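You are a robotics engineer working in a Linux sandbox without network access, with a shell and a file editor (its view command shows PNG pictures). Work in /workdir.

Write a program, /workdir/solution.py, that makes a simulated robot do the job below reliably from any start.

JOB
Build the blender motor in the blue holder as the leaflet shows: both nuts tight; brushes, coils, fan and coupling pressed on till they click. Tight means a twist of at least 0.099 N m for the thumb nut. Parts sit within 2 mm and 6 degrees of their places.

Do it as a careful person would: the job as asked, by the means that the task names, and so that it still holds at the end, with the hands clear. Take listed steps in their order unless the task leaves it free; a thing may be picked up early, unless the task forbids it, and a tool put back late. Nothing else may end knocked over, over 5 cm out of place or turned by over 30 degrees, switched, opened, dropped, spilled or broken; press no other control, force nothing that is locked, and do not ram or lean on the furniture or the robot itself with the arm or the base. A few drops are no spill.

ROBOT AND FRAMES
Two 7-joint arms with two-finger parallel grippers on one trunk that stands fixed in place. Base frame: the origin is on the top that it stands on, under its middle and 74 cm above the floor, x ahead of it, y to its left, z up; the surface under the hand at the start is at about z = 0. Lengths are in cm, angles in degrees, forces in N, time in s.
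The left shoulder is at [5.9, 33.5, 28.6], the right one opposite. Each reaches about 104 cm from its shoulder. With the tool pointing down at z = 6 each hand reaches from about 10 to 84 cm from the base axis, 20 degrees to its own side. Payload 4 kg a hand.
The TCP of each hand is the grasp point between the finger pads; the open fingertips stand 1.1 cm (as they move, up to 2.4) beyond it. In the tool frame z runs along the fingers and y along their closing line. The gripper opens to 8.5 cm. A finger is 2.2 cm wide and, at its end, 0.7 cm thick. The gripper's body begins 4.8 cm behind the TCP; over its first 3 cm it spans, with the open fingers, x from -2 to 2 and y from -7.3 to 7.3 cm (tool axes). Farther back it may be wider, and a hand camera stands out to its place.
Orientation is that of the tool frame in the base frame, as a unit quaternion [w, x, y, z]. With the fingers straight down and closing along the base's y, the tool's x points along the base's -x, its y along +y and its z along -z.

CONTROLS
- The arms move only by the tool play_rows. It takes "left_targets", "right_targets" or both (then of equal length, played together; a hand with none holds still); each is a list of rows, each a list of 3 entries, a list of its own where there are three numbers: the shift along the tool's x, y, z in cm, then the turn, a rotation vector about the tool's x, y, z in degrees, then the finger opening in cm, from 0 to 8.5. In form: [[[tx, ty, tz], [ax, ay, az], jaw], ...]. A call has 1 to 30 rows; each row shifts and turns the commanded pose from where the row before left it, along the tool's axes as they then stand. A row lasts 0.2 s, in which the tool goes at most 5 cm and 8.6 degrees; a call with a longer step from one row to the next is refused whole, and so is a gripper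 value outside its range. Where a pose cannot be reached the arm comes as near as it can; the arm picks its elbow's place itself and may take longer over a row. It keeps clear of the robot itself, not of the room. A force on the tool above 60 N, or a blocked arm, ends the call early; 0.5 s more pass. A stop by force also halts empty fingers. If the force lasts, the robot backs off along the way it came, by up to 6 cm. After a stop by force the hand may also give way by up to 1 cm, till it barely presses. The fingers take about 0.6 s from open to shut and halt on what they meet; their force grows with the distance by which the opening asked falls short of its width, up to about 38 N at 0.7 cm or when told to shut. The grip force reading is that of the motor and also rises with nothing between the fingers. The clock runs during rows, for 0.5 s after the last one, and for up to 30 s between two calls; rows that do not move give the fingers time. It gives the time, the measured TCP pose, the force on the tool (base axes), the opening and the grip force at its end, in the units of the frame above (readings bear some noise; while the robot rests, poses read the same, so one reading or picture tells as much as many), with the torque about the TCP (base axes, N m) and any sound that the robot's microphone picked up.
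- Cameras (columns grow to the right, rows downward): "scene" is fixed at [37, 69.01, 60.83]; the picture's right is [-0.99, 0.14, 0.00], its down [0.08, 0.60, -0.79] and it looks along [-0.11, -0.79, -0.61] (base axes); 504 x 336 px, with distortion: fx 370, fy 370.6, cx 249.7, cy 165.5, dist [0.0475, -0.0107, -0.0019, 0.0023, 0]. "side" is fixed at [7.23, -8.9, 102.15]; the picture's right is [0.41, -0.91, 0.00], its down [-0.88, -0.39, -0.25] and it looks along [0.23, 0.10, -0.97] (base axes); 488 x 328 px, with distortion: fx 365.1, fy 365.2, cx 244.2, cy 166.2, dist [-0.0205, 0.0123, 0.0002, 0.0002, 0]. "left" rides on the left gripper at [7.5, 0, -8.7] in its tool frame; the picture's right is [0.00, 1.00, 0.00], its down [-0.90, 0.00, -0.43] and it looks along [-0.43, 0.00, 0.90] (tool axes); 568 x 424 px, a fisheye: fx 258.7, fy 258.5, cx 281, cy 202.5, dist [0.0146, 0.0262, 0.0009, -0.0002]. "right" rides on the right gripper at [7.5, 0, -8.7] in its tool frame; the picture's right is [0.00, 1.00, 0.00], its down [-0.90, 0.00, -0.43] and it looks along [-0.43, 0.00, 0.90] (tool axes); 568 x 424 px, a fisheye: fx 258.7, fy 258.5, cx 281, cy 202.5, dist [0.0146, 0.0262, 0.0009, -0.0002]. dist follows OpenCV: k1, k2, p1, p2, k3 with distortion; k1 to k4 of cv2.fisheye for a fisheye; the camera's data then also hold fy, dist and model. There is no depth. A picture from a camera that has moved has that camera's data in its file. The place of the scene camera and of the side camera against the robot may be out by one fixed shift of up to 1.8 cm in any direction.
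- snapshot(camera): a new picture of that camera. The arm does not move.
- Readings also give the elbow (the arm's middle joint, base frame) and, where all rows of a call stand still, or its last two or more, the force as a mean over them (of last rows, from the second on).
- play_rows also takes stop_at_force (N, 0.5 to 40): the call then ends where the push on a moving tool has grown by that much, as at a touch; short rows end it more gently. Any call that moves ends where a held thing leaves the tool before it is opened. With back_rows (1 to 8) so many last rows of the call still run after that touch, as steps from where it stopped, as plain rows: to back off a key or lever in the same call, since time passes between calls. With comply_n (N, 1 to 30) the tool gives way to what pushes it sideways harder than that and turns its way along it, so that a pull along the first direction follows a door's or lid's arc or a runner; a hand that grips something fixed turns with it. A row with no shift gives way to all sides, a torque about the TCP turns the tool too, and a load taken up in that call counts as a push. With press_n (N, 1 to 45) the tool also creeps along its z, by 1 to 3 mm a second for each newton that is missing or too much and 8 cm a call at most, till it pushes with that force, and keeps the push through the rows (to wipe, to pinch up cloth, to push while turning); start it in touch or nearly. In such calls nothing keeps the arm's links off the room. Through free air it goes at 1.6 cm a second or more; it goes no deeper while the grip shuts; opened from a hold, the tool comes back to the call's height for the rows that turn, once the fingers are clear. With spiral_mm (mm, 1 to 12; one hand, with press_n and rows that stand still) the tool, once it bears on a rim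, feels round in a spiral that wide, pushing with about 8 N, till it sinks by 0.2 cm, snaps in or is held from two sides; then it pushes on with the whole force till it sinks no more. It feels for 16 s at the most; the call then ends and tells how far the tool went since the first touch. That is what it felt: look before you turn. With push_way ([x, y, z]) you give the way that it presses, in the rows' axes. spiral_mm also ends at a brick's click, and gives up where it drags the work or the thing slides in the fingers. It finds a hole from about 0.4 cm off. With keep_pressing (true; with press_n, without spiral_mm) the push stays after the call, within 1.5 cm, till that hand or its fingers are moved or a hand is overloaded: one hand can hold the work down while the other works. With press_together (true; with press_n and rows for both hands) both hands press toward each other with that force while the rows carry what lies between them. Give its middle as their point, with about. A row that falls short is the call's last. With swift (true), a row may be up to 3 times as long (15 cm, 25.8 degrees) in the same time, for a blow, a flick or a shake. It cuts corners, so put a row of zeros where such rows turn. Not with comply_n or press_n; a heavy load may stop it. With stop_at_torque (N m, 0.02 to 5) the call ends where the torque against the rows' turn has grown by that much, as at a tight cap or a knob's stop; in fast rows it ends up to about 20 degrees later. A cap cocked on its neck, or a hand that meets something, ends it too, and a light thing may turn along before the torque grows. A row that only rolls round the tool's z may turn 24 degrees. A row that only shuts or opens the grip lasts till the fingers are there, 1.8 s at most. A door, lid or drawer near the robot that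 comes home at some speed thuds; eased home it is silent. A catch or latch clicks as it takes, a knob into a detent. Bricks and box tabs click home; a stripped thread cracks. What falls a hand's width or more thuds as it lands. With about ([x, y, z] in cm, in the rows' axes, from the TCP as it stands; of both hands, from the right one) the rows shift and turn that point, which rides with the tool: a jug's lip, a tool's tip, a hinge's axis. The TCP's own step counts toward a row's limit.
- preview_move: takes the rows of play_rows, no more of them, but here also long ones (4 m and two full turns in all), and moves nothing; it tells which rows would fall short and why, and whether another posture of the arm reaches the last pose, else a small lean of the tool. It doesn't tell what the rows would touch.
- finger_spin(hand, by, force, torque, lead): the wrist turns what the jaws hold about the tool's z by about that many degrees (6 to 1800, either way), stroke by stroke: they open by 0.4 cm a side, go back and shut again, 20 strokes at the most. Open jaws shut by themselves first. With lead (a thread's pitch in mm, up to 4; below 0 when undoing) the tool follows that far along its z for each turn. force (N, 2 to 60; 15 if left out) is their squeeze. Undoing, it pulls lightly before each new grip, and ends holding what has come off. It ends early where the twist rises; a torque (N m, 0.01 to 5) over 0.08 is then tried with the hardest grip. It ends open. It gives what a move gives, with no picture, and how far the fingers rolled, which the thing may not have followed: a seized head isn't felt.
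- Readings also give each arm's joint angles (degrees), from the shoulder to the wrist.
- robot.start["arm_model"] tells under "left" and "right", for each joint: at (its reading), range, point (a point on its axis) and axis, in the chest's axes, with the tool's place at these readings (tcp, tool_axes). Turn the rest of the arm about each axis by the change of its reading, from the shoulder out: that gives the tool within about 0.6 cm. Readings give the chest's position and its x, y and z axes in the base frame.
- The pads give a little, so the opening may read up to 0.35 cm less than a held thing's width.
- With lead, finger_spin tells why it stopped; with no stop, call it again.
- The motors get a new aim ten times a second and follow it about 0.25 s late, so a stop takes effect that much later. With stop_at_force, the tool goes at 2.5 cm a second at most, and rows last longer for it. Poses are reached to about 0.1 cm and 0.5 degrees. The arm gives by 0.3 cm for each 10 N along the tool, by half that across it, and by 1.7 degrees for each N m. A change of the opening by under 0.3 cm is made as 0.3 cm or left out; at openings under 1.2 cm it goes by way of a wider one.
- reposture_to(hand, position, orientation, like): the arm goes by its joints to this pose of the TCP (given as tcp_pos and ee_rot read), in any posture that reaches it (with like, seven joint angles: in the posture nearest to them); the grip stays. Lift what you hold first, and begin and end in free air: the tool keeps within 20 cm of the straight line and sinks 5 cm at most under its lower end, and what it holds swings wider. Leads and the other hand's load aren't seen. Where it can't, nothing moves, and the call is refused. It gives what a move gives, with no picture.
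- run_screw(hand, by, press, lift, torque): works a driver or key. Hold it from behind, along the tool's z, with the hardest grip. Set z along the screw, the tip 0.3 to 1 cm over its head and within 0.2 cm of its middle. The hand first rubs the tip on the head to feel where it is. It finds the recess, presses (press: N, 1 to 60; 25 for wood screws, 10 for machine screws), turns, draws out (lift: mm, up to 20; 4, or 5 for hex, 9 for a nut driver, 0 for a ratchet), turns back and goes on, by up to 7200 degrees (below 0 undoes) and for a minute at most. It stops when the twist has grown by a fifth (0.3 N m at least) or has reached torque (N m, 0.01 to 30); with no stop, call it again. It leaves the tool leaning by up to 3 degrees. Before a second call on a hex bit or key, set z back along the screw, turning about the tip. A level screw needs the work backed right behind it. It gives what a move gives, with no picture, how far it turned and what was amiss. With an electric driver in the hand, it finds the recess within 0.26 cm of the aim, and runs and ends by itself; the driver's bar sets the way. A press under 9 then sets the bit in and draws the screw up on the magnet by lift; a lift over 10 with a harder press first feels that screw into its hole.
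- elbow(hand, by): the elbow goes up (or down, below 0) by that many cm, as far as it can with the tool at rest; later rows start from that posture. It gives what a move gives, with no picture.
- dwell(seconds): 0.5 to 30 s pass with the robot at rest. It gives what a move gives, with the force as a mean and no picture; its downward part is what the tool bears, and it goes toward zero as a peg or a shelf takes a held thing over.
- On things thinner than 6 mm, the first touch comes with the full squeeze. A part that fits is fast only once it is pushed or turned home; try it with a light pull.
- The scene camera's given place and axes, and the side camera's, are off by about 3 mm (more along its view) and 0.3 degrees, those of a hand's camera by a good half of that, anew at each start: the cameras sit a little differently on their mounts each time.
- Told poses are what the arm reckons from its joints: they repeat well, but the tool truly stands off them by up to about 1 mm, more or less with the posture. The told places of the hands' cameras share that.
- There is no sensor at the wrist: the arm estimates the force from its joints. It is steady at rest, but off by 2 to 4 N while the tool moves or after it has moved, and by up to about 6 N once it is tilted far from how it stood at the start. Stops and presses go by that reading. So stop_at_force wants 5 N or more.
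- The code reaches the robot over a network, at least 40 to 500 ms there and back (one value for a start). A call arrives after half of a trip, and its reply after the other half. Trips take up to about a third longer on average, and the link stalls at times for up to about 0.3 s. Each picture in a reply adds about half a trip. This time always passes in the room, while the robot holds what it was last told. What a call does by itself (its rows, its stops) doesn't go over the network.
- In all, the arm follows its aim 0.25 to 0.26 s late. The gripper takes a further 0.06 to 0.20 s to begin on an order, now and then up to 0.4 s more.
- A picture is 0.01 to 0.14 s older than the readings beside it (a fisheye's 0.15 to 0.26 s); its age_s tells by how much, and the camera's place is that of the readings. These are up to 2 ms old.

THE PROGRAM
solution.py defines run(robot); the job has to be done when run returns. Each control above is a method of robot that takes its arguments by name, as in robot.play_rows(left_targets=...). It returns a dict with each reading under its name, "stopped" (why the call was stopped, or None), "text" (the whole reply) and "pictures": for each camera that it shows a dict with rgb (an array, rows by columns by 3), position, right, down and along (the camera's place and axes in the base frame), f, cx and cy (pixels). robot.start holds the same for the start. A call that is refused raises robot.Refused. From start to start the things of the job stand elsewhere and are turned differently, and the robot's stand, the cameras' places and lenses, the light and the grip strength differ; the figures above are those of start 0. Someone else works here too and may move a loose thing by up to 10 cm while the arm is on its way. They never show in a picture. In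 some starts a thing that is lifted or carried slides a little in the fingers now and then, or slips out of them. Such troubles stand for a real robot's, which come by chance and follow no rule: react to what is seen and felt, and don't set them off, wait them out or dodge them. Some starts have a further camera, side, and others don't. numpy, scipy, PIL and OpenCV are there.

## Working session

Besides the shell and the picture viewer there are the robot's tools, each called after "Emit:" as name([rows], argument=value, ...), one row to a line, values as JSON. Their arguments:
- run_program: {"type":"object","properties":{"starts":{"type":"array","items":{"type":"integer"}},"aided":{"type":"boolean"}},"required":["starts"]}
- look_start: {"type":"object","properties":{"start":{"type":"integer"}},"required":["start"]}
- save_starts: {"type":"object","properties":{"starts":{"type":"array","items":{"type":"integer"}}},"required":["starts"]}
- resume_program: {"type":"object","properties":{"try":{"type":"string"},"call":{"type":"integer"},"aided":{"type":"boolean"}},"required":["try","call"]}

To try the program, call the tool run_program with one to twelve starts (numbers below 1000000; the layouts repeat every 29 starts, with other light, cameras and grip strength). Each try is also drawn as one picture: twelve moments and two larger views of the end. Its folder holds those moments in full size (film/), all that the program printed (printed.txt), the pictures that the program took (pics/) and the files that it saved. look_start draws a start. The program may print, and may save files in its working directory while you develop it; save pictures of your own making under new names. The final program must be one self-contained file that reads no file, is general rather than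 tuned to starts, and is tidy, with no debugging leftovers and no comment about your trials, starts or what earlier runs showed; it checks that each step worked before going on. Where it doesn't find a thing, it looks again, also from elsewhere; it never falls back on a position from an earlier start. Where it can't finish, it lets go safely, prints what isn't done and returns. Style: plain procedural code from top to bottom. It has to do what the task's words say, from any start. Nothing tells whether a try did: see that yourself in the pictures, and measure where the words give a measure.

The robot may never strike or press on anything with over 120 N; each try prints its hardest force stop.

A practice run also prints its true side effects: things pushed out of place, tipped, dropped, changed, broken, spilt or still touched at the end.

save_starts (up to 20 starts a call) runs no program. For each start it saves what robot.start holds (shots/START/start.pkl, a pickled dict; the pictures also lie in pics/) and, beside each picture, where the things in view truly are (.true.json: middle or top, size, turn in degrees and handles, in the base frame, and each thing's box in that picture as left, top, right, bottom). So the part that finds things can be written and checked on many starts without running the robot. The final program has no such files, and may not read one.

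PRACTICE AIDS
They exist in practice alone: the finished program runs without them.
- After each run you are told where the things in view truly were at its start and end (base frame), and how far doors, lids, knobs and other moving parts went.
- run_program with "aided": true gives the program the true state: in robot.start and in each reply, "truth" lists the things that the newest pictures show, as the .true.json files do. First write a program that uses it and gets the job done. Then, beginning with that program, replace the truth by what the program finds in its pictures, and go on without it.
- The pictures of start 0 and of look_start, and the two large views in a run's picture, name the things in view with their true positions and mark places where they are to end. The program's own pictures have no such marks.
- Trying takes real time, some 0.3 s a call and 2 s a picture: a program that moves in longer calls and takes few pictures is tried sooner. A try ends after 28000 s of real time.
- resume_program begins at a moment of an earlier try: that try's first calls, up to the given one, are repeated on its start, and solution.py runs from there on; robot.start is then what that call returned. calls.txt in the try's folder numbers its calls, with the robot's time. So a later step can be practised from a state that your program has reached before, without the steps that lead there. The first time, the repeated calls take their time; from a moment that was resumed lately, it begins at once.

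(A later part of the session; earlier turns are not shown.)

```bash
cd /workdir/dev; cat m3_parts.py m4_fit.py
```

```text
STUD = 2.25         # the studs stand this far either side of the motor's axis, along its x
SLOT = 1.85         # the brushes' slots, along its y
SOCKET = 2.15       # the coils' holes, along its y


def bore(radius, x=0.0, y=0.0, bottom=-1.0):
    return disc(radius, bottom, 20, HOLE, x, y)


def tray(material):
    return box(11.45, 10.88, 0, 1.7, material) + box(10.92, 10.35, 0.4, 9, HOLE)


SHAPES = {
    'holder': make_shape(box(6.12, 3.76, 0, 0.6, STEEL) + box(4.57, 3.77, 0, 1.1, BLUE, radius=0.3)
                         + disc(2.39, 0.7, 1.1, STEEL) + both(disc(0.63, 0.7, 1.1, STEEL, STUD))
                         + disc(1.38, 1.0, 1.65, STEEL, sharp=False) + disc(1.09, 1.1, 9, HOLE, sharp=False)
                         + both(disc(0.24, 1.0, 9.0, IRON, STUD) + disc(0.255, 9.0, 9.75, WHITE, STUD)), 0.15),
    'stand': make_shape(box(10.44, 2.2, 0, 1.9, CREAM, radius=0.25) + bore(0.43, bottom=0.7)
                        + sum((box(0.28, 0.43, 1.2, 9, HOLE, -x) + bore(0.27, x, bottom=1.2) for x in (4.77, 8.75)), []), 0.2),
    'blue tray': make_shape(tray(SKY), 0.4),
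    'white tray': make_shape(tray(WHITE), 0.4),
    'leaflet': make_shape(box(22, 15.5, -0.4, 0, CREAM), 0.8),
    'backdrop': make_shape(box(80, 12, 0, 26, WHITE, y=25), 1.5),
    'trunk': make_shape(disc(4.8, 0, 4.2, WHITE) + disc(3.0, 4, 12, DARK) + box(9.8, 2.6, 7.4, 10.1, DARK, -1.2, radius=2)
                        + box(6, 2, 10, 45, DARK, -4, radius=2) + disc(5.2, 0, 34, WHITE, 6, 33) + disc(5.2, 0, 34, WHITE, 6, -33), 0.8),
    'bearing': make_shape(disc(1.05, 0, 0.75, STEEL) + disc(0.9, 0, 0.75, RED) + disc(0.6, 0, 0.75, STEEL) + bore(0.43)),
    'long spacer': make_shape(disc(0.57, 0, 2.0, DARK) + bore(0.28)),
    'short spacer': make_shape(disc(0.56, 0, 1.0, WHITE) + bore(0.28)),
    'stator': make_shape(disc(2.8, 0.8, 3.4, IRON) + both(box(3, 1, -1, 9, HOLE, y=3.31) + bore(0.28, STUD)) + bore(1.51)
                         + both(box(1.15, 0.35, 0, 4.2, COPPER, y=1.92, radius=0.2, sharp=False))),
    'rotor': make_shape(disc(0.4, 0, 9.85, STEEL) + disc(0.29, 9, 12, STEEL) + disc(1.2, 1.6, 5.9, COPPER, sharp=False)
                        + disc(1.43, 2.4, 5.12, IRON) + disc(0.79, 5.9, 7.68, BRASS)),
    'plate': make_shape(disc(2.85, 0, 0.4, BROWN) + bore(0.97) + both(bore(0.28, STUD) + box(0.28, 0.43, -1, 9, HOLE, y=SLOT))),
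    'brush': make_shape(box(0.25, 0.4, 0, 0.5, DARK) + box(0.6, 0.85, 0.4, 0.7, DARK) + box(0.3, 0.85, 0.85, 1.45, DARK, sharp=False)
                        + box(0.58, 0.78, 0.7, 1.6, BRASS)),
    'bridge': make_shape(both(disc(0.64, 0, 1.9, STEEL, STUD)) + box(STUD, 0.64, 1.4, 1.9, STEEL) + box(0.8, 2.8, 1.4, 1.9, STEEL)
                         + disc(1.6, 1.4, 1.9, STEEL) + disc(1.38, 1.4, 2.3, STEEL, sharp=False) + disc(1.09, 1.9, 9, HOLE, sharp=False)
                         + bore(0.48) + both(bore(0.28, STUD) + bore(0.27, y=SOCKET))),
    'nut': make_shape(disc(0.45, 0, 0.4, BRASS, sharp=False) + disc(0.66, 0.3, 1.4, BRASS) + bore(0.25)),
    'coil': make_shape(disc(0.25, 0, 0.5, DARK) + disc(0.6, 0.4, 0.7, DARK) + disc(0.6, 1.8, 2.1, DARK) + disc(0.57, 0.7, 1.8, COPPER)),
    'fan': make_shape(disc(2.2, 0, 0.1, DARK) + disc(0.68, 0, 1.0, DARK) + bore(0.32)
                      + sum((box(2.2, 0.05, 0, 0.98, DARK, yaw=yaw) for yaw in range(0, 180, 30)), [])),
    'coupling': make_shape(disc(1.0, 0, 1.05, ORANGE) + disc(0.5, 0, 1.83, ORANGE) + disc(0.32, -1, 1.0, HOLE)
                           + sum((box(0.89, 0.11, 0, 1.83, ORANGE, yaw=yaw) for yaw in range(0, 180, 60)), [])),
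}

# What stands in each fixture, and where.
CONTENTS = {
    'blue tray': [(kind, 6.45 * column, 6.15 * row, 0.4)
                  for row, kinds in zip((-1, 0, 1), [('bearing', 'long spacer', 'short spacer')] * 2 + [('nut', 'nut', 'coupling')])
                  for column, kind in zip((-1, 0, 1), kinds)],
    'white tray': [('stator', -5, -4.75, 0.4), ('plate', 5, -4.75, 1.1), ('bridge', -5, 4.75, 0.4), ('fan', 5, 4.75, 0.4)],
    'stand': [('rotor', 0, 0, 0.7)],
    'holder': [],
    'leaflet': [],
}
LEANING = turn(X, 60) @ shift(y=15.5)       # the leaflet, from the middle of its lower edge

# The gripper is drawn in the plane in which its fingers move: the shape's x, y, z are the tool's y, z, x.
GRIPPER_AXES = frame(axes=np.array([Y, Z, X]).T)


def fingertips(opening):
    """How far the fingertips stand beyond the TCP."""
    return np.sqrt(5.85 ** 2 - (opening / 2 - 0.5) ** 2) - 3.43


def link(a, b, half_width, half_depth):
    (x, y), span = np.add(a, b) / 2, np.subtract(b, a)
    return box(np.hypot(*span) / 2 + half_width, half_width, -half_depth, half_depth, DARK, x, y, heading(span), half_width)


@lru_cache(None)
def gripper(opening):
    """The shape of the hand at an opening."""
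    face, tip = opening / 2, fingertips(opening)
    bend = np.arcsin((face - 0.5) / 5.85)
    elbow = np.array([3.06, -8.4]) + 3.2 * np.array([np.cos(0.6 - bend), np.sin(0.6 - bend)])
    prisms = []
    for side in np.array([[1, 1], [-1, 1]]):
        inner, outer = side * [face + 0.85, tip - 4.45], side * [face + 2.56, tip - 5.1]
        prisms += box(0.34, 1.87, -1.1, 1.1, WHITE, side[0] * (face + 0.34), tip - 1.87)
        prisms += box(0.32, 2.0, -0.72, 0.72, DARK, side[0] * (face + 1.0), tip - 2.6)
        prisms += link(inner, outer, 0.65, 1.4) + link(side * [1.27, -7.75], inner, 0.62, 1.95) + link(outer, side * elbow, 0.65, 1.4)
    for half, front, back, low, high in ((3.6, -4.8, -8, -1.6, 1.6), (6.6, -6.5, -9.8, -2, 2), (3.9, -7.8, -14, -3.8, 3.8),
                                         (2.0, -8.3, -12.3, -6.1, 10.1), (4.6, -13.8, -18.5, -4.6, 8.4)):
        prisms += box(half, (front - back) / 2, low, high, DARK, y=(front + back) / 2, radius=0.5)
    return make_shape(prisms, 0.3)


def pads(opening):
    """The finger pads in detail, as the hand's camera sees them: the shape's x, y, z are the tool's z, x, y."""
    prisms, tip = [], fingertips(opening)
    for side in (1, -1):
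        rubber, backing, knuckle = (sorted(side * (opening / 2 + np.array(layer))) for layer in ((0, 0.165), (0.165, 0.65), (0.3, 2.5)))
        for layer, material in ((rubber, DARK), (backing, WHITE)):
            prisms += box(1.0, 1.1, *layer, material, tip - 1.0, radius=0.5) + box(1.2, 1.1, *layer, material, tip - 2.54)
        prisms += box(1.5, 1.05, *knuckle, DARK, tip - 5.0, -0.3, sharp=False)
    return make_shape(prisms)


# ---------------------------------------------------------------- fitting a shape's edges to pictures

GAMMA = 2.2


def middle(thing):
    return apply(thing['pose'], thing['shape']['middle'])


def hidden(points, eye, things):
    """Which points lie behind one of the things, seen from eye."""
    result = np.zeros(len(points), bool)
    ways, lengths = unit(eye - points), np.linalg.norm(eye - points, axis=1)
    for thing in things:
        shape, offset, to_local = thing['shape'], middle(thing) - points, inverse(thing['pose'])
        along = np.maximum((offset * ways).sum(1), 0)
        index = np.flatnonzero(~result & (np.linalg.norm(offset - along[:, None] * ways, axis=1) < shape['reach']))
        gone, end = np.maximum(along - shape['reach'], 0.06), np.minimum(along + shape['reach'], lengths - 3)
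        while len(index):
            room = gap(shape, apply(to_local, points[index] + gone[index, None] * ways[index]))
            result[index] = room < -0.012
            gone[index] += np.maximum(room, np.minimum(0.06 + 0.15 * gone[index], 0.25))
            index = index[~result[index] & (gone[index] < end[index])]
    return result


def in_picture(view, points):
    pixels = project(view, points)
    height, width = view['image'].shape[:2]
    inside = (pixels > 4).all(-1) & (pixels < [width - 5, height - 5]).all(-1)
    return inside & (np.linalg.norm(pixels - view['centre'], axis=-1) < 1.05 * view['focal'][0])


def visible_edges(shape, pose, view, others):
    """The shape's edge points that the view shows."""
    eye = view['pose'][:3, 3]
    edges = shape['edges']
    facing = (unit(apply(inverse(pose), eye) - edges[:, :3]) * edges[:, 6:9]).sum(1)
    edges = edges[np.abs(facing) <= edges[:, 9]]
    points = apply(pose, edges[:, :3])
    keep = in_picture(view, points) & (np.abs((unit(eye - points) * (edges[:, 3:6] @ pose[:3, :3].T)).sum(1)) < 0.95)
    keep[keep] = ~hidden(points[keep], eye, [{'shape': shape, 'pose': pose}] + others + view['hand'])
    return edges[keep]


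def edge_profiles(view, points, tangents, reach):
    """Pixels and normals of edge points, and how steeply the picture changes across them, every half pixel."""
    pixels = project(view, points)
    along = unit(project(view, points + 0.02 * tangents) - pixels)
    across = along[:, ::-1] * [1, -1]
    offsets = np.arange(-reach - 1, reach + 1.01, 0.5)[:, None, None] * across[:, None, None]
    lines = pixels[:, None, None] + offsets + np.array([[-0.8], [0], [0.8]]) * along[:, None, None]
    light = (np.maximum(sample(view['image'], lines), 0) ** GAMMA).mean(2)
    steepness = np.linalg.norm(light[:, 2:] - light[:, :-2], axis=-1)
    return pixels, across, steepness / (GAMMA * (light.mean((1, 2))[:, None] + 0.01) ** (1 - 1 / GAMMA))


def nearest_steps(profiles):
    """For each profile the offset in pixels of its likeliest step, and how clear that is."""
    before, here, after = profiles[:, :-2], profiles[:, 1:-1], profiles[:, 2:]
    offsets = (np.arange(here.shape[1]) - here.shape[1] // 2) / 2
    merit = np.where((here >= before) & (here > after), np.sqrt(here) * np.exp(-(offsets / offsets[-1]) ** 2), 0)
    pick = np.arange(len(profiles)), merit.argmax(1)
    bend = np.minimum(before[pick] - 2 * here[pick] + after[pick], -1e-6)
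    offsets = offsets[pick[1]] + np.clip(0.25 * (before[pick] - after[pick]) / bend, -0.25, 0.25)
    return offsets, (merit[pick] > 0) * here[pick] ** 2 / (here[pick] ** 2 + 0.025 ** 2)


def best_trial(slopes, profiles, slack):
    """Of many small moves, the one that puts most edge points on steps."""
    stride, centre = len(slopes) // 500 + 1, profiles.shape[1] // 2
    slopes, profiles = slopes[::stride], profiles[::stride]
    peaks = np.pad((profiles / (maximum_filter1d(profiles, 7) + 0.025)) ** 2, ((0, 0), (1, 1)))
    random, step = np.random.default_rng(0), np.zeros((1, 6))
    for spread in (1.3, 0.5, 0.2):
        trials = np.concatenate([step, np.repeat(step, 1500 // len(step), 0) + spread * slack * random.normal(size=(1500, 6))])
        columns = np.clip(np.rint(2 * trials @ slopes.T).astype(int) + centre + 1, 0, 2 * centre + 2)
        scores = peaks[np.arange(len(peaks)), columns].mean(1) - 0.004 * ((trials / slack) ** 2).sum(1)
        step = trials[np.argsort(-scores)[:10]]
    return step[0]


def fit(shape, pose, views, slack, others=(), reach=8, axes=np.eye(3)):
    """Moves the shape till its edges lie on those in the views. Returns the pose and the share of edges that match.

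    slack tells how far it is expected to be off, along the given axes and then round them; reach is the same in pixels.
    """
    slack = np.concatenate([slack[:3], np.radians(slack[3:])]) + 1e-5
    pivot, start, total = apply(pose, shape['middle']), pose, np.zeros(6)
    for stage, reach in enumerate((reach, 2, 1.5, 1.5)):
        if stage < 2:
            seen = [(view, visible_edges(shape, pose, view, list(others))) for view in views]
            seen = [(view, edges) for view, edges in seen if len(edges) > 8]
            if not seen:
                return start, 0.0
        slopes, profiles = [], []
        for view, edges in seen:
            points = apply(pose, edges[:, :3])
            pixels, across, profile = edge_profiles(view, points, edges[:, 3:6] @ pose[:3, :3].T, reach)
            gradient = np.stack([((project(view, points + 1e-3 * axis) - pixels) * across).sum(1) for axis in axes.T], 1) * 1e3
            slopes.append(np.hstack([gradient, np.cross((points - pivot) @ axes, gradient)]))
            profiles.append(profile)
        slopes, profiles = np.concatenate(slopes), np.concatenate(profiles)
        if stage == 0:
            step = best_trial(slopes, profiles, slack)
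        else:
            (offsets, clear), step = nearest_steps(profiles), np.zeros(6)
            for scale in reach * np.array([0.6, 0.4, 0.3, 0.3]):
                weighted = slopes.T * clear / (1 + ((offsets - slopes @ step) / scale) ** 2) ** 2
                step = np.linalg.solve(weighted @ slopes + np.diag(slack ** -2), weighted @ offsets - total / slack ** 2)
        total += step
        pose = frame(pivot + axes @ total[:3]) @ turn(axes @ total[3:], np.degrees(1)) @ frame(-pivot) @ start
    return pose, np.mean(clear * np.exp(-((offsets - slopes @ step) / 0.8) ** 2))
```

```bash
cd /workdir/dev; cat m6_find.py c3.py an.py
```

```text
# ---------------------------------------------------------------- finding things by their colours

# For each material the mean and the spread of: log brightness, red over green, blue over green.
COLOURS = np.array([
    [0, 0, 0, 9, 9, 9], [-1.6, 0, 0.03, 0.42, 0.1, 0.08], [-0.8, 0.18, -0.38, 0.45, 0.17, 0.13], [-0.95, 0.5, -0.3, 0.4, 0.2, 0.13],
    [-0.65, 0.5, 0.02, 0.4, 0.25, 0.05], [-0.8, 0.62, -0.18, 0.33, 0.22, 0.12], [-0.95, 0.38, -0.13, 0.25, 0.12, 0.05],
    [-1.0, 0.02, -0.04, 0.35, 0.08, 0.07], [-0.45, -0.01, 0.01, 0.35, 0.06, 0.04], [-0.15, 0, 0, 0.24, 0.035, 0.035],
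    [-0.2, 0.02, -0.06, 0.27, 0.035, 0.035], [-0.65, -0.19, 0.25, 0.2, 0.05, 0.06], [-0.5, -0.47, 0.25, 0.24, 0.08, 0.06],
    [-0.72, -0.28, -0.17, 0.27, 0.07, 0.05]], np.float32)
MAT_COLOUR = np.float32([0.39, 0.55, 0.455])
BENCH = np.array([[-14, -62], [112, 62]])      # the part of the bench that is searched


def mat_colour(view):
    """The colour of the green mat in a view, which tells its exposure and its colour cast."""
    pixels = np.stack(np.meshgrid(np.arange(20, 548, 6), np.arange(4, 270, 6)), -1).reshape(-1, 2)
    eye, ways, colours = view['pose'][:3, 3], rays(view, pixels), sample(view['image'], pixels)
    spots = eye + ways * eye[2] / np.maximum(-ways[:, 2:], 1e-3)
    green = (colours[:, 1] > 1.15 * colours[:, 0]) & (colours[:, 1] > 1.03 * colours[:, 2]) & (colours[:, 1] > 0.15)
    middle_of_bench = (np.abs(spots[:, :2] - [50, 0]) < [50, 30]).all(1)
    usable = green & middle_of_bench if (green & middle_of_bench).sum() > 40 else green
    return np.median(colours[usable], 0) if usable.any() else MAT_COLOUR


def likelihoods(view):
    """How well each pixel suits each material, as a log likelihood."""
    if 'likelihoods' not in view:
        red, green, blue = np.moveaxis(view['image'] * (MAT_COLOUR / mat_colour(view)), 2, 0)
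        grey = (red + green + blue) / 3
        traits = np.stack([np.log(grey + 0.03), (red - green) / (grey + 0.1), (blue - green) / (grey + 0.1)], -1)
        view['likelihoods'] = np.stack([-4.5 * np.log1p((((traits - row[:3]) / row[3:]) ** 2).sum(-1) / 6) - np.log(row[3:]).sum() for row in COLOURS])
    return view['likelihoods']


def cover(view, things, materials=range(14)):
    """The pixels that the things' prisms of these materials cover, with a small margin."""
    mask = np.zeros(view['image'].shape[:2], np.uint8)
    for thing in things:
        for prism, rim in zip(thing['shape']['solids'], thing['shape']['rims']):
            if prism[8] in materials:
                cv2.fillConvexPoly(mask, cv2.convexHull(np.rint(project(view, apply(thing['pose'], rim))).astype(np.int32)), 1)
    return cv2.dilate(mask, np.ones((3, 3), np.uint8)) > 0


def unblocked(view, things=()):
    """1 for the pixels that show neither the hand, nor these things, nor the picture's dark corners."""
    rows, columns = np.indices(view['image'].shape[:2])
    mask = (np.hypot(columns - view['centre'][0], rows - view['centre'][1]) < 1.05 * view['focal'][0]) & ~cover(view, view['hand'] + list(things))
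    mask[[0, 1, -2, -1]] = False
    return mask.astype(np.float32)


def bench_grid(cell, height):
    xs, ys = (np.arange(low, high, cell, dtype=np.float32) for low, high in BENCH.T)
    return np.stack(np.meshgrid(xs, ys, [height], indexing='ij'), -1)[:, :, 0]


def mean_over_views(views, maps, points):
    """The mean of the maps' values at points. A map holds a weight in its last channel; nearer views count more."""
    total = 0
    for view, values in zip(views, maps):
        seen = sample(values, project(view, points))
        weight = seen[..., -1:] * np.minimum(45 ** 2 / ((points - view['pose'][:3, 3]) ** 2).sum(-1, keepdims=True), 1.5)
        total = total + np.concatenate([seen[..., :-1] * weight, weight], -1)
    return total[..., :-1] / (total[..., -1:] + 0.3)


def pattern(kind, lean):
    """What a fixture with its contents shows from above: groups of points, each with a height, a material and a weight."""
    random, groups = np.random.default_rng(0), []
    pieces = [(kind, lean, 1.0)] + [(name, shift(*place), 0.4 / len(CONTENTS[kind]) ** 0.5) for name, *place in CONTENTS[kind]]
    for name, pose, weight in pieces:
        tops = SHAPES[name]['faces'][SHAPES[name]['faces'][:, 5] > 0.5]
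        tops = tops[random.permutation(len(tops))[:int(120 * weight)]]
        groups += [(point, material, weight / len(tops)) for point, material in zip(apply(pose, tops[:, :3]), tops[:, 6].astype(int))]
    half = SHAPES[kind]['half'] + 1.0
    border = apply(lean, outline(box(half[0], half[1], 0, 0, MAT)[0], half[0] / 8)[0])
    return groups + [(point, MAT, 1 / len(border)) for point in border]


def find_fixture(kind, views):
    """The place on the bench where a fixture matches the views best, and how well its edges fit there."""
    cell, margin, lean = 0.6, 50, LEANING if kind == 'leaflet' else np.eye(4)
    points, layers = pattern(kind, lean), {}
    keys = [(round(point[2]) if point[2] < 3 else 3 * round(point[2] / 3), material) for point, material, _ in points]
    for material in {material for _, material in keys}:
        maps = [np.dstack([np.exp(0.5 * (likelihoods(view)[material] - likelihoods(view).max(0))), view['unblocked']]) for view in views]
        for key in {key for key in keys if key[1] == material}:
            layers[key] = np.pad(mean_over_views(views, maps, bench_grid(cell, key[0]))[..., 0].astype(np.float32), margin)
    grid, best = bench_grid(cell, 0), (-1, None)
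    for yaw in range(0, 360, 4):
        score, steps = 0, np.rint(apply(turn(Z, yaw), [point for point, _, _ in points]) / cell).astype(int) + margin
        for (i, j, _), key, (_, _, weight) in zip(steps, keys, points):
            score += weight * layers[key][i:i + grid.shape[0], j:j + grid.shape[1]]
        if score.max() > best[0]:
            best = score.max(), frame(grid.reshape(-1, 3)[score.argmax()]) @ turn(Z, yaw)
    pose, quality = fit(SHAPES[kind], best[1] @ lean, views, [0.4, 0.4, 0.05, 0, 0, 2], world['things'])
    log('fixture', kind, best[0], best[1][:2, 3], heading(best[1][:3, 0]), '->', (pose @ inverse(lean))[:3, 3], heading(pose[:3, 0]), 'q', quality)  #dbg
    return pose, quality


exec(open('an.py').read()); import time
def log(*a): print(*[round(float(x),2) if isinstance(x,(float,np.floating)) else x for x in a])
def mosaic(V,things,z=0.8,cell=0.2):
    g=bench_grid(cell,z); im=mean_over_views(V,[np.dstack([v['image'],unblocked(v,[t for t in things if t['kind']=='leaflet'])]) for v in V],g)
    im=(np.clip(im*1.15,0,1)[:,:,::-1]*255).astype(np.uint8).copy()
    for t in things:
        if t['kind']=='backdrop': continue
        for p in t['shape']['skin'][::5]:
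            p=apply(t['pose'],p)
            if p[2]<2.2 or t['kind']=='leaflet':
                i,j=((p[:2]-BENCH[0])/cell).round().astype(int)
                if 0<=i<im.shape[0] and 0<=j<im.shape[1] and (t['kind'] in CONTENTS): im[i,j]=(255,0,255)
    return im[::-1,::-1]
if __name__=='__main__':
  ims=[]
  for n,s in (('021',29),('022_start32',32),('022_start34',34),('022_start41',41),('022_start56',56)):
    V=survey(n); T=true_things(s); world['things']=[new_thing('trunk',frame())]; t0=time.time()
    for v in V: v['unblocked']=unblocked(v)
    for k in ('leaflet','blue tray','white tray','stand','holder'):
        p,q=find_fixture(k,V); world['things'].append(new_thing(k,p))
        for t in T:
            if t['kind']==k: print('    err',(p-t['pose'])[:3,3],round(wrap(heading(p[:3,0])-heading(t['pose'][:3,0])),1))
    print('time',time.time()-t0); ims.append(mosaic(V,world['things']))
  sheet(ims,3)
import os,sys
_d='/workdir/dev/'
exec(''.join(open(f).read() for f in sorted(__import__('glob').glob(_d+'m[0-9]*_*.py')))+open(_d+'dbg.py').read())
def log(*a): pass
def stream(fn):
    out=[]
    with open(fn,'rb') as f:
        while True:
            try: out.append(pickle.load(f))
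            except EOFError: return out
def rundir(n): return sorted(glob.glob(f'/workdir/runs/{n}*'))[-1]
def views(n):
    V=stream(rundir(n)+'/views.pkl')
    class Lazy(dict):
        def __missing__(s,k):
            if k=='image': return s['rgb'].astype(np.float32)/255
            if k=='hand': return [hand_at(s['tool'],s['opening'])]
            raise KeyError(k)
    return [Lazy(v) for v in V]
def full(v): return {**v,'image':v['image'],'hand':v['hand']}
def fits(n): return stream(rundir(n)+'/fits.pkl')
def survey(n):
    V=[full(v) for v in views(n)]; T,M=pickle.load(open(rundir(n)+'/truth.pkl','rb'))
    for v in V: v['pose']=v['tool']@M[v['side']]
    return V
NAMES={'wound stator':'stator','wound rotor':'rotor','brush plate':'plate','bridge bracket':'bridge','shaft bearing':'bearing','long spacer':'long spacer','short spacer':'short spacer','thumb nut':'nut','carbon brush':'brush','choke coil':'coil'}
def truth(start):
    out=[]
    for f in sorted(glob.glob(f'/workdir/shots/{start%29}/pics/*.true.json')):
        d=json.load(open(f)); d=d if isinstance(d,list) else d['things']
        for t in d:
            if t['name'] in NAMES and not any(t['name']==u['name'] and t['centre']==u['centre'] for u in out): out.append(t)
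    return out
def true_things(start):
    T=truth(start); tp=lambda t: shift(t['centre'][0],t['centre'][1],t['foot_top_z'][0])@turn(Z,t['yaw'])
    out=[new_thing(NAMES[t['name']],tp(t)) for t in T if NAMES[t['name']] not in('brush','coil')]
    g=lambda k:[t['pose'] for t in out if t['kind']==k]
    WT=g('stator')[0]@shift(5,4.75,-0.4); L=g('long spacer'); BT=max(L,key=lambda p:p[:3,3]@L[0][:3,1])@shift(z=-0.4)
    return out+[new_thing('white tray',WT),new_thing('blue tray',BT),new_thing('stand',g('rotor')[0]@shift(z=-0.7)),new_thing('fan',WT@shift(5,4.75,0.4)),new_thing('coupling',BT@shift(6.45,6.15,0.4))]
MN='HOLE DARK BRASS COPPER RED ORANGE BROWN IRON STEEL WHITE CREAM BLUE SKY MAT'.split()
```

```bash
cd /workdir/dev; cat m5_arm.py
```

```text
# ---------------------------------------------------------------- the arms' geometry

HANDS = ('left', 'right')
SIDE = {'left': 1, 'right': -1}
SIGNS = {'left': np.array([-1, 1, 1, 1, 1, 1, 1]), 'right': np.array([1, 1, -1, 1, -1, 1, -1])}
LOWEST, HIGHEST = np.array([-175, -126, -175, 2, -175, -117, -175]), np.array([175, 126, 175, 145, 175, 117, 175])
UPPER_ARM, FOREARM, HAND = 42.08, 31.44, 30.95
SWIVELS = np.arange(-65, 66, 10)
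DOWN = turn(Y, 180)

# What the program knows: the robot, its last reading, the things on the bench, and for each hand the pose and
# opening last asked for, its camera's correction and what it holds.
world = {}


class Trouble(Exception):
    """A step did not work."""


def shoulder(hand):
    return np.array([6, 33 * SIDE[hand], 28.58])


def euler_zyz(axes):
    return np.degrees([np.arctan2(axes[:, 1, 2], axes[:, 0, 2]), np.arccos(np.clip(axes[:, 2, 2], -1, 1)),
                       np.arctan2(axes[:, 2, 1], -axes[:, 2, 0])]).T


def postures(hand, pose):
    """Joint angles that reach the pose: for each swivel of the elbow, and both ways of the shoulder and the wrist."""
    to_wrist = pose[:3, 3] - HAND * pose[:3, 2] - shoulder(hand)
    span, line = np.linalg.norm(to_wrist), unit(to_wrist)
    if not 25.3 < span < 72.6:
        return None
    up, swivels = unit(Z - line[2] * line), np.radians(SWIVELS)[:, None]
    along = (span ** 2 + UPPER_ARM ** 2 - FOREARM ** 2) / (2 * span)
    elbows = along * line + np.sqrt(UPPER_ARM ** 2 - along ** 2) * (np.cos(swivels) * up + np.sin(swivels) * np.cross(line, up))
    upper, fore = unit(elbows), unit(to_wrist - elbows)
    hinge = unit(np.cross(upper, fore))
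    first = euler_zyz(np.stack([np.cross(hinge, upper), hinge, upper], 2))
    last = euler_zyz(np.stack([np.cross(hinge, fore), hinge, fore], 1) @ pose[:3, :3] * [-1, -1, 1])
    bend = np.degrees(np.arccos((upper * fore).sum(1)))[:, None]
    ways = [[three, three * [1, -1, 1] + [180, 0, 180]] for three in (first, last)]
    return wrap(np.vstack([np.hstack([a, bend, b]) for a in ways[0] for b in ways[1]]) * SIGNS[hand])


def best_posture(hand, poses):
    """The strain of the easiest posture that passes through all the poses, and its joint angles at each of them."""
    options = [postures(hand, pose) for pose in poses]
    if any(option is None for option in options):
        return np.inf, None
    options = np.array(options)
    margin = np.minimum(options - LOWEST, HIGHEST - options)
    strain = ((np.maximum(30 - margin, 0) / 20) ** 2).sum(2) + ((options[..., [0, 2, 4, 6]] / [170, 170, 140, 300]) ** 2).sum(2)
    strain = strain.max(0) + (np.tile(SWIVELS, 4) / 50) ** 2
    strain[(margin.min((0, 2)) < 3) | (np.abs(np.diff(options, axis=0)) > 60).any((0, 2))] = np.inf
    return strain.min(), options[:, strain.argmin()]


def arm_at(hand, joints):
    """The elbow, the wrist and the tool's pose at these joint angles."""
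    joints = joints * SIGNS[hand]
    upper = Rotation.from_euler('ZYZ', joints[:3], degrees=True).as_matrix()
    fore = upper @ turn(Y, joints[3])[:3, :3]
    axes = fore @ Rotation.from_euler('ZYZ', joints[4:], degrees=True).as_matrix() * [-1, -1, 1]
    elbow = shoulder(hand) + UPPER_ARM * upper[:, 2]
    wrist = elbow + FOREARM * fore[:, 2]
    return elbow, wrist, frame(wrist + HAND * axes[:, 2], axes)


# ---------------------------------------------------------------- keeping clear

def new_thing(kind, pose):
    return {'kind': kind, 'shape': SHAPES[kind], 'pose': pose}


def hand_at(pose, opening):
    return {'shape': gripper(round(opening, 1)), 'pose': pose @ GRIPPER_AXES}


def standing(*but):
    """The things that are not in a hand."""
    left_out = list(but) + list(world['held'].values())
    return [thing for thing in world['things'] if not any(thing is other for other in left_out)]


def clearance(body, things, enough=1.5):
    """How far a body is from the bench and the things, as far as that is under enough."""
    least = min(enough, apply(body['pose'], body['shape']['skin'])[:, 2].min())
    for thing in things:
        if gap(body['shape'], apply(inverse(body['pose']), middle(thing))) < thing['shape']['reach'] + least:
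            for one, other in ((body, thing), (thing, body)):
                points = apply(inverse(other['pose']) @ one['pose'], one['shape']['skin'])
                points = points[(np.abs(points - other['shape']['middle']) < other['shape']['half'] + max(least, 0)).all(1)]
                least = gap(other['shape'], points).min(initial=least)
        if least < 0:
            break
    return least


def arm_clearance(hand, joints):
    """How far the forearm and the wrist are from the bench and from what stands on it."""
    elbow, wrist, pose = arm_at(hand, joints)
    points = np.concatenate([np.linspace(elbow, wrist, 8), np.linspace(wrist, apply(pose, -18 * Z), 4)])
    gaps = [gap(thing['shape'], apply(inverse(thing['pose']), points)).min() for thing in standing() if thing['kind'] in ('leaflet', 'trunk')]
    return min(gaps + [points[:, 2].min() - 3]) - 5


def carried_clearance(hand, pose, enough):
    """The clearance of the hand and its load at a pose."""
    least, load = clearance(hand_at(pose, opening(hand)), standing(), enough), world['held'][hand]
    return least if load is None else clearance({'shape': load['shape'], 'pose': pose @ load['in hand']}, standing(), least)


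# ---------------------------------------------------------------- moving

def tool(hand):
    reading = world['reading']
    return frame(reading[hand + '_tcp_pos'], Rotation.from_quat(np.roll(reading[hand + '_ee_rot'], -1)).as_matrix())


def opening(hand):
    return min(max(world['reading'][hand + '_gripper_width'], 0.0), 8.5)


def act(control, **arguments):
    reply = world['reading'] = getattr(world['robot'], control)(**arguments)
    for hand, load in world['held'].items():
        if load is not None:
            load['pose'] = tool(hand) @ load['in hand']
    log_act(control, arguments, reply)  #dbg
    return reply


def play(hand, steps, **options):
    """Plays rows of shift and turn with the opening last asked for."""
    rows = [[list(map(float, move)), list(map(float, spin)), float(world['jaw'][hand])] for move, spin in steps]
    return act('play_rows', **{hand + '_targets': rows}, **options)


def still(count):
    return [((0, 0, 0), (0, 0, 0))] * count


def set_jaw(hand, width):
    world['jaw'][hand] = min(width, 8.5)
    play(hand, still(2))


def glide(hand, goal, step=2.5, **options):
    """Moves the tool to goal in a straight line. Returns whether it got there without a stop."""
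    start = world['aim'][hand]
    way, spin = goal[:3, 3] - start[:3, 3], rotation_between(start, goal)
    count = int(max(np.linalg.norm(way) / step, np.linalg.norm(spin) / 7)) + 1
    steps = [(way @ (start @ turn(spin, k / count))[:3, :3] / count, spin / count) for k in range(count)] + still(1)
    for first in range(0, len(steps), 30):
        if play(hand, steps[first:first + 30], **options)['stopped']:
            share = np.clip((tool(hand)[:3, 3] - start[:3, 3]) @ way / (way @ way + 1e-9), 0, 1)
            goal = frame(share * way) @ start @ turn(spin, share)
            break
    astray = distance(tool(hand), goal) > 0.5 or np.linalg.norm(rotation_between(tool(hand), goal)) > 3
    world['aim'][hand] = tool(hand) if astray else goal
    return not (astray or world['reading']['stopped'])


def reposture(hand, joints, goal):
    quaternion = np.roll(Rotation.from_matrix(goal[:3, :3]).as_quat(), 1)
    try:
        reply = act('reposture_to', hand=hand, position=goal[:3, 3].tolist(), orientation=quaternion.tolist(), like=joints.tolist())
    except world['robot'].Refused as refusal:
        log('refused', refusal)  #dbg
        return False
    arrived = not reply['stopped'] and distance(tool(hand), goal) < 0.5
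    world['aim'][hand] = goal if arrived else tool(hand)
    return arrived


def raised(hand, pose, height):
    """The pose lifted to a height, and drawn toward the middle of the arm's range if it is out of reach there."""
    lifted = shift(z=max(height - pose[2, 3], 0)) @ pose
    outward = (lifted[:3, 3] - HAND * lifted[:3, 2] - shoulder(hand)) * [1, 1, 0]
    inward = unit(outward) * (1 if np.linalg.norm(outward) < 35 else -1)
    options = [frame(inward * amount) @ lifted for amount in range(0, 30, 2)]
    return min(options, key=lambda option: min(best_posture(hand, [option])[0], 99) + 0.3 * distance(option, lifted))


def line_is_clear(hand, start, goal):
    way, count = goal[:3, 3] - start[:3, 3], int(distance(start, goal) / 2.5) + 1
    return all(carried_clearance(hand, frame(way * k / count) @ start, 0.1) > 0 for k in range(1, count + 1))


def swing_is_clear(hand, start, goal):
    """Whether the arm can go straight from one set of joint angles to another with room to spare."""
    lowest = min(arm_at(hand, joints)[2][2, 3] for joints in (start, goal)) - 4
    for joints in np.linspace(start, goal, int(np.abs(goal - start).max() / 5) + 3):
        pose = arm_at(hand, joints)[2]
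        if pose[2, 3] < lowest or arm_clearance(hand, joints) < 1 or carried_clearance(hand, pose, 2.5) < 2:
            return False
    return True


def travel(hand, poses):
    """Takes the tool over everything to the first pose, in a posture that also suits the others."""
    other = HANDS[hand == 'left']
    if distance(tool(other), parking(other)) > 3 and distance(poses[0], parking(hand)) > 3:
        travel(other, [parking(other)])
    for height in (0, 20, 28, 36, 44, 50):
        here, there = raised(hand, world['aim'][hand], height), raised(hand, poses[0], height)
        strain, joints = best_posture(hand, [there] + poses)
        if strain == np.inf:
            strain, joints = best_posture(hand, [there])
        now, nearby = np.array(world['reading'][hand + '_joint angles']), postures(hand, here)
        if nearby is not None and height:
            now = nearby[np.abs(nearby - now).max(1).argmin()]
        if strain == np.inf or not line_is_clear(hand, there, poses[0]) or not (height == 50 or swing_is_clear(hand, now, joints[0])):
            continue
        if distance(here, world['aim'][hand]) > 0.1:
            glide(hand, here, 4.0)
        if reposture(hand, joints[0], there) and (distance(there, poses[0]) < 0.1 or glide(hand, poses[0], 4.0)):
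            return
    raise Trouble('the %s hand found no way' % hand)


def parking(hand):
    return shift(12, 66 * SIDE[hand], 42) @ turn(Z, 80 * SIDE[hand]) @ DOWN


# ---------------------------------------------------------------- looking

def look(hand):
    """A view from the hand's camera."""
    picture = world['robot'].snapshot(camera=hand)['pictures'][hand]
    view = {'image': picture['rgb'].astype(np.float32) / 255, 'pose': tool(hand) @ world['mount'][hand],
            'focal': np.array([picture['f'], picture['fy']]), 'centre': np.array([picture['cx'], picture['cy']]),
            'dist': picture['dist'], 'tool': tool(hand), 'opening': opening(hand), 'hand': [hand_at(tool(hand), opening(hand))]}
    log_view(hand, view)  #dbg
    return view


def calibrate(hand, views):
    """Finds from the finger pads in its pictures how far the camera sits off its told place, and puts the views right."""
    offsets = []
    for view in views:
        told, bare = view['tool'] @ inverse(GRIPPER_AXES), {**view, 'hand': []}
        trials = [fit(pads(view['opening']), frame(depth * view['pose'][:3, 2]) @ told, [bare], [0.14] * 3 + [0] * 3, reach=12) for depth in (-0.3, 0, 0.3)]
        seen, quality = max(trials, key=lambda trial: trial[1])
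        offsets.append((told - seen)[:3, 3] @ view['tool'][:3, :3])
        log('calibrate', hand, offsets[-1], quality)  #dbg
    world['mount'][hand] = frame(np.median(offsets, 0)) @ world['mount'][hand]
    for view in views:
        view['pose'] = view['tool'] @ world['mount'][hand]
```

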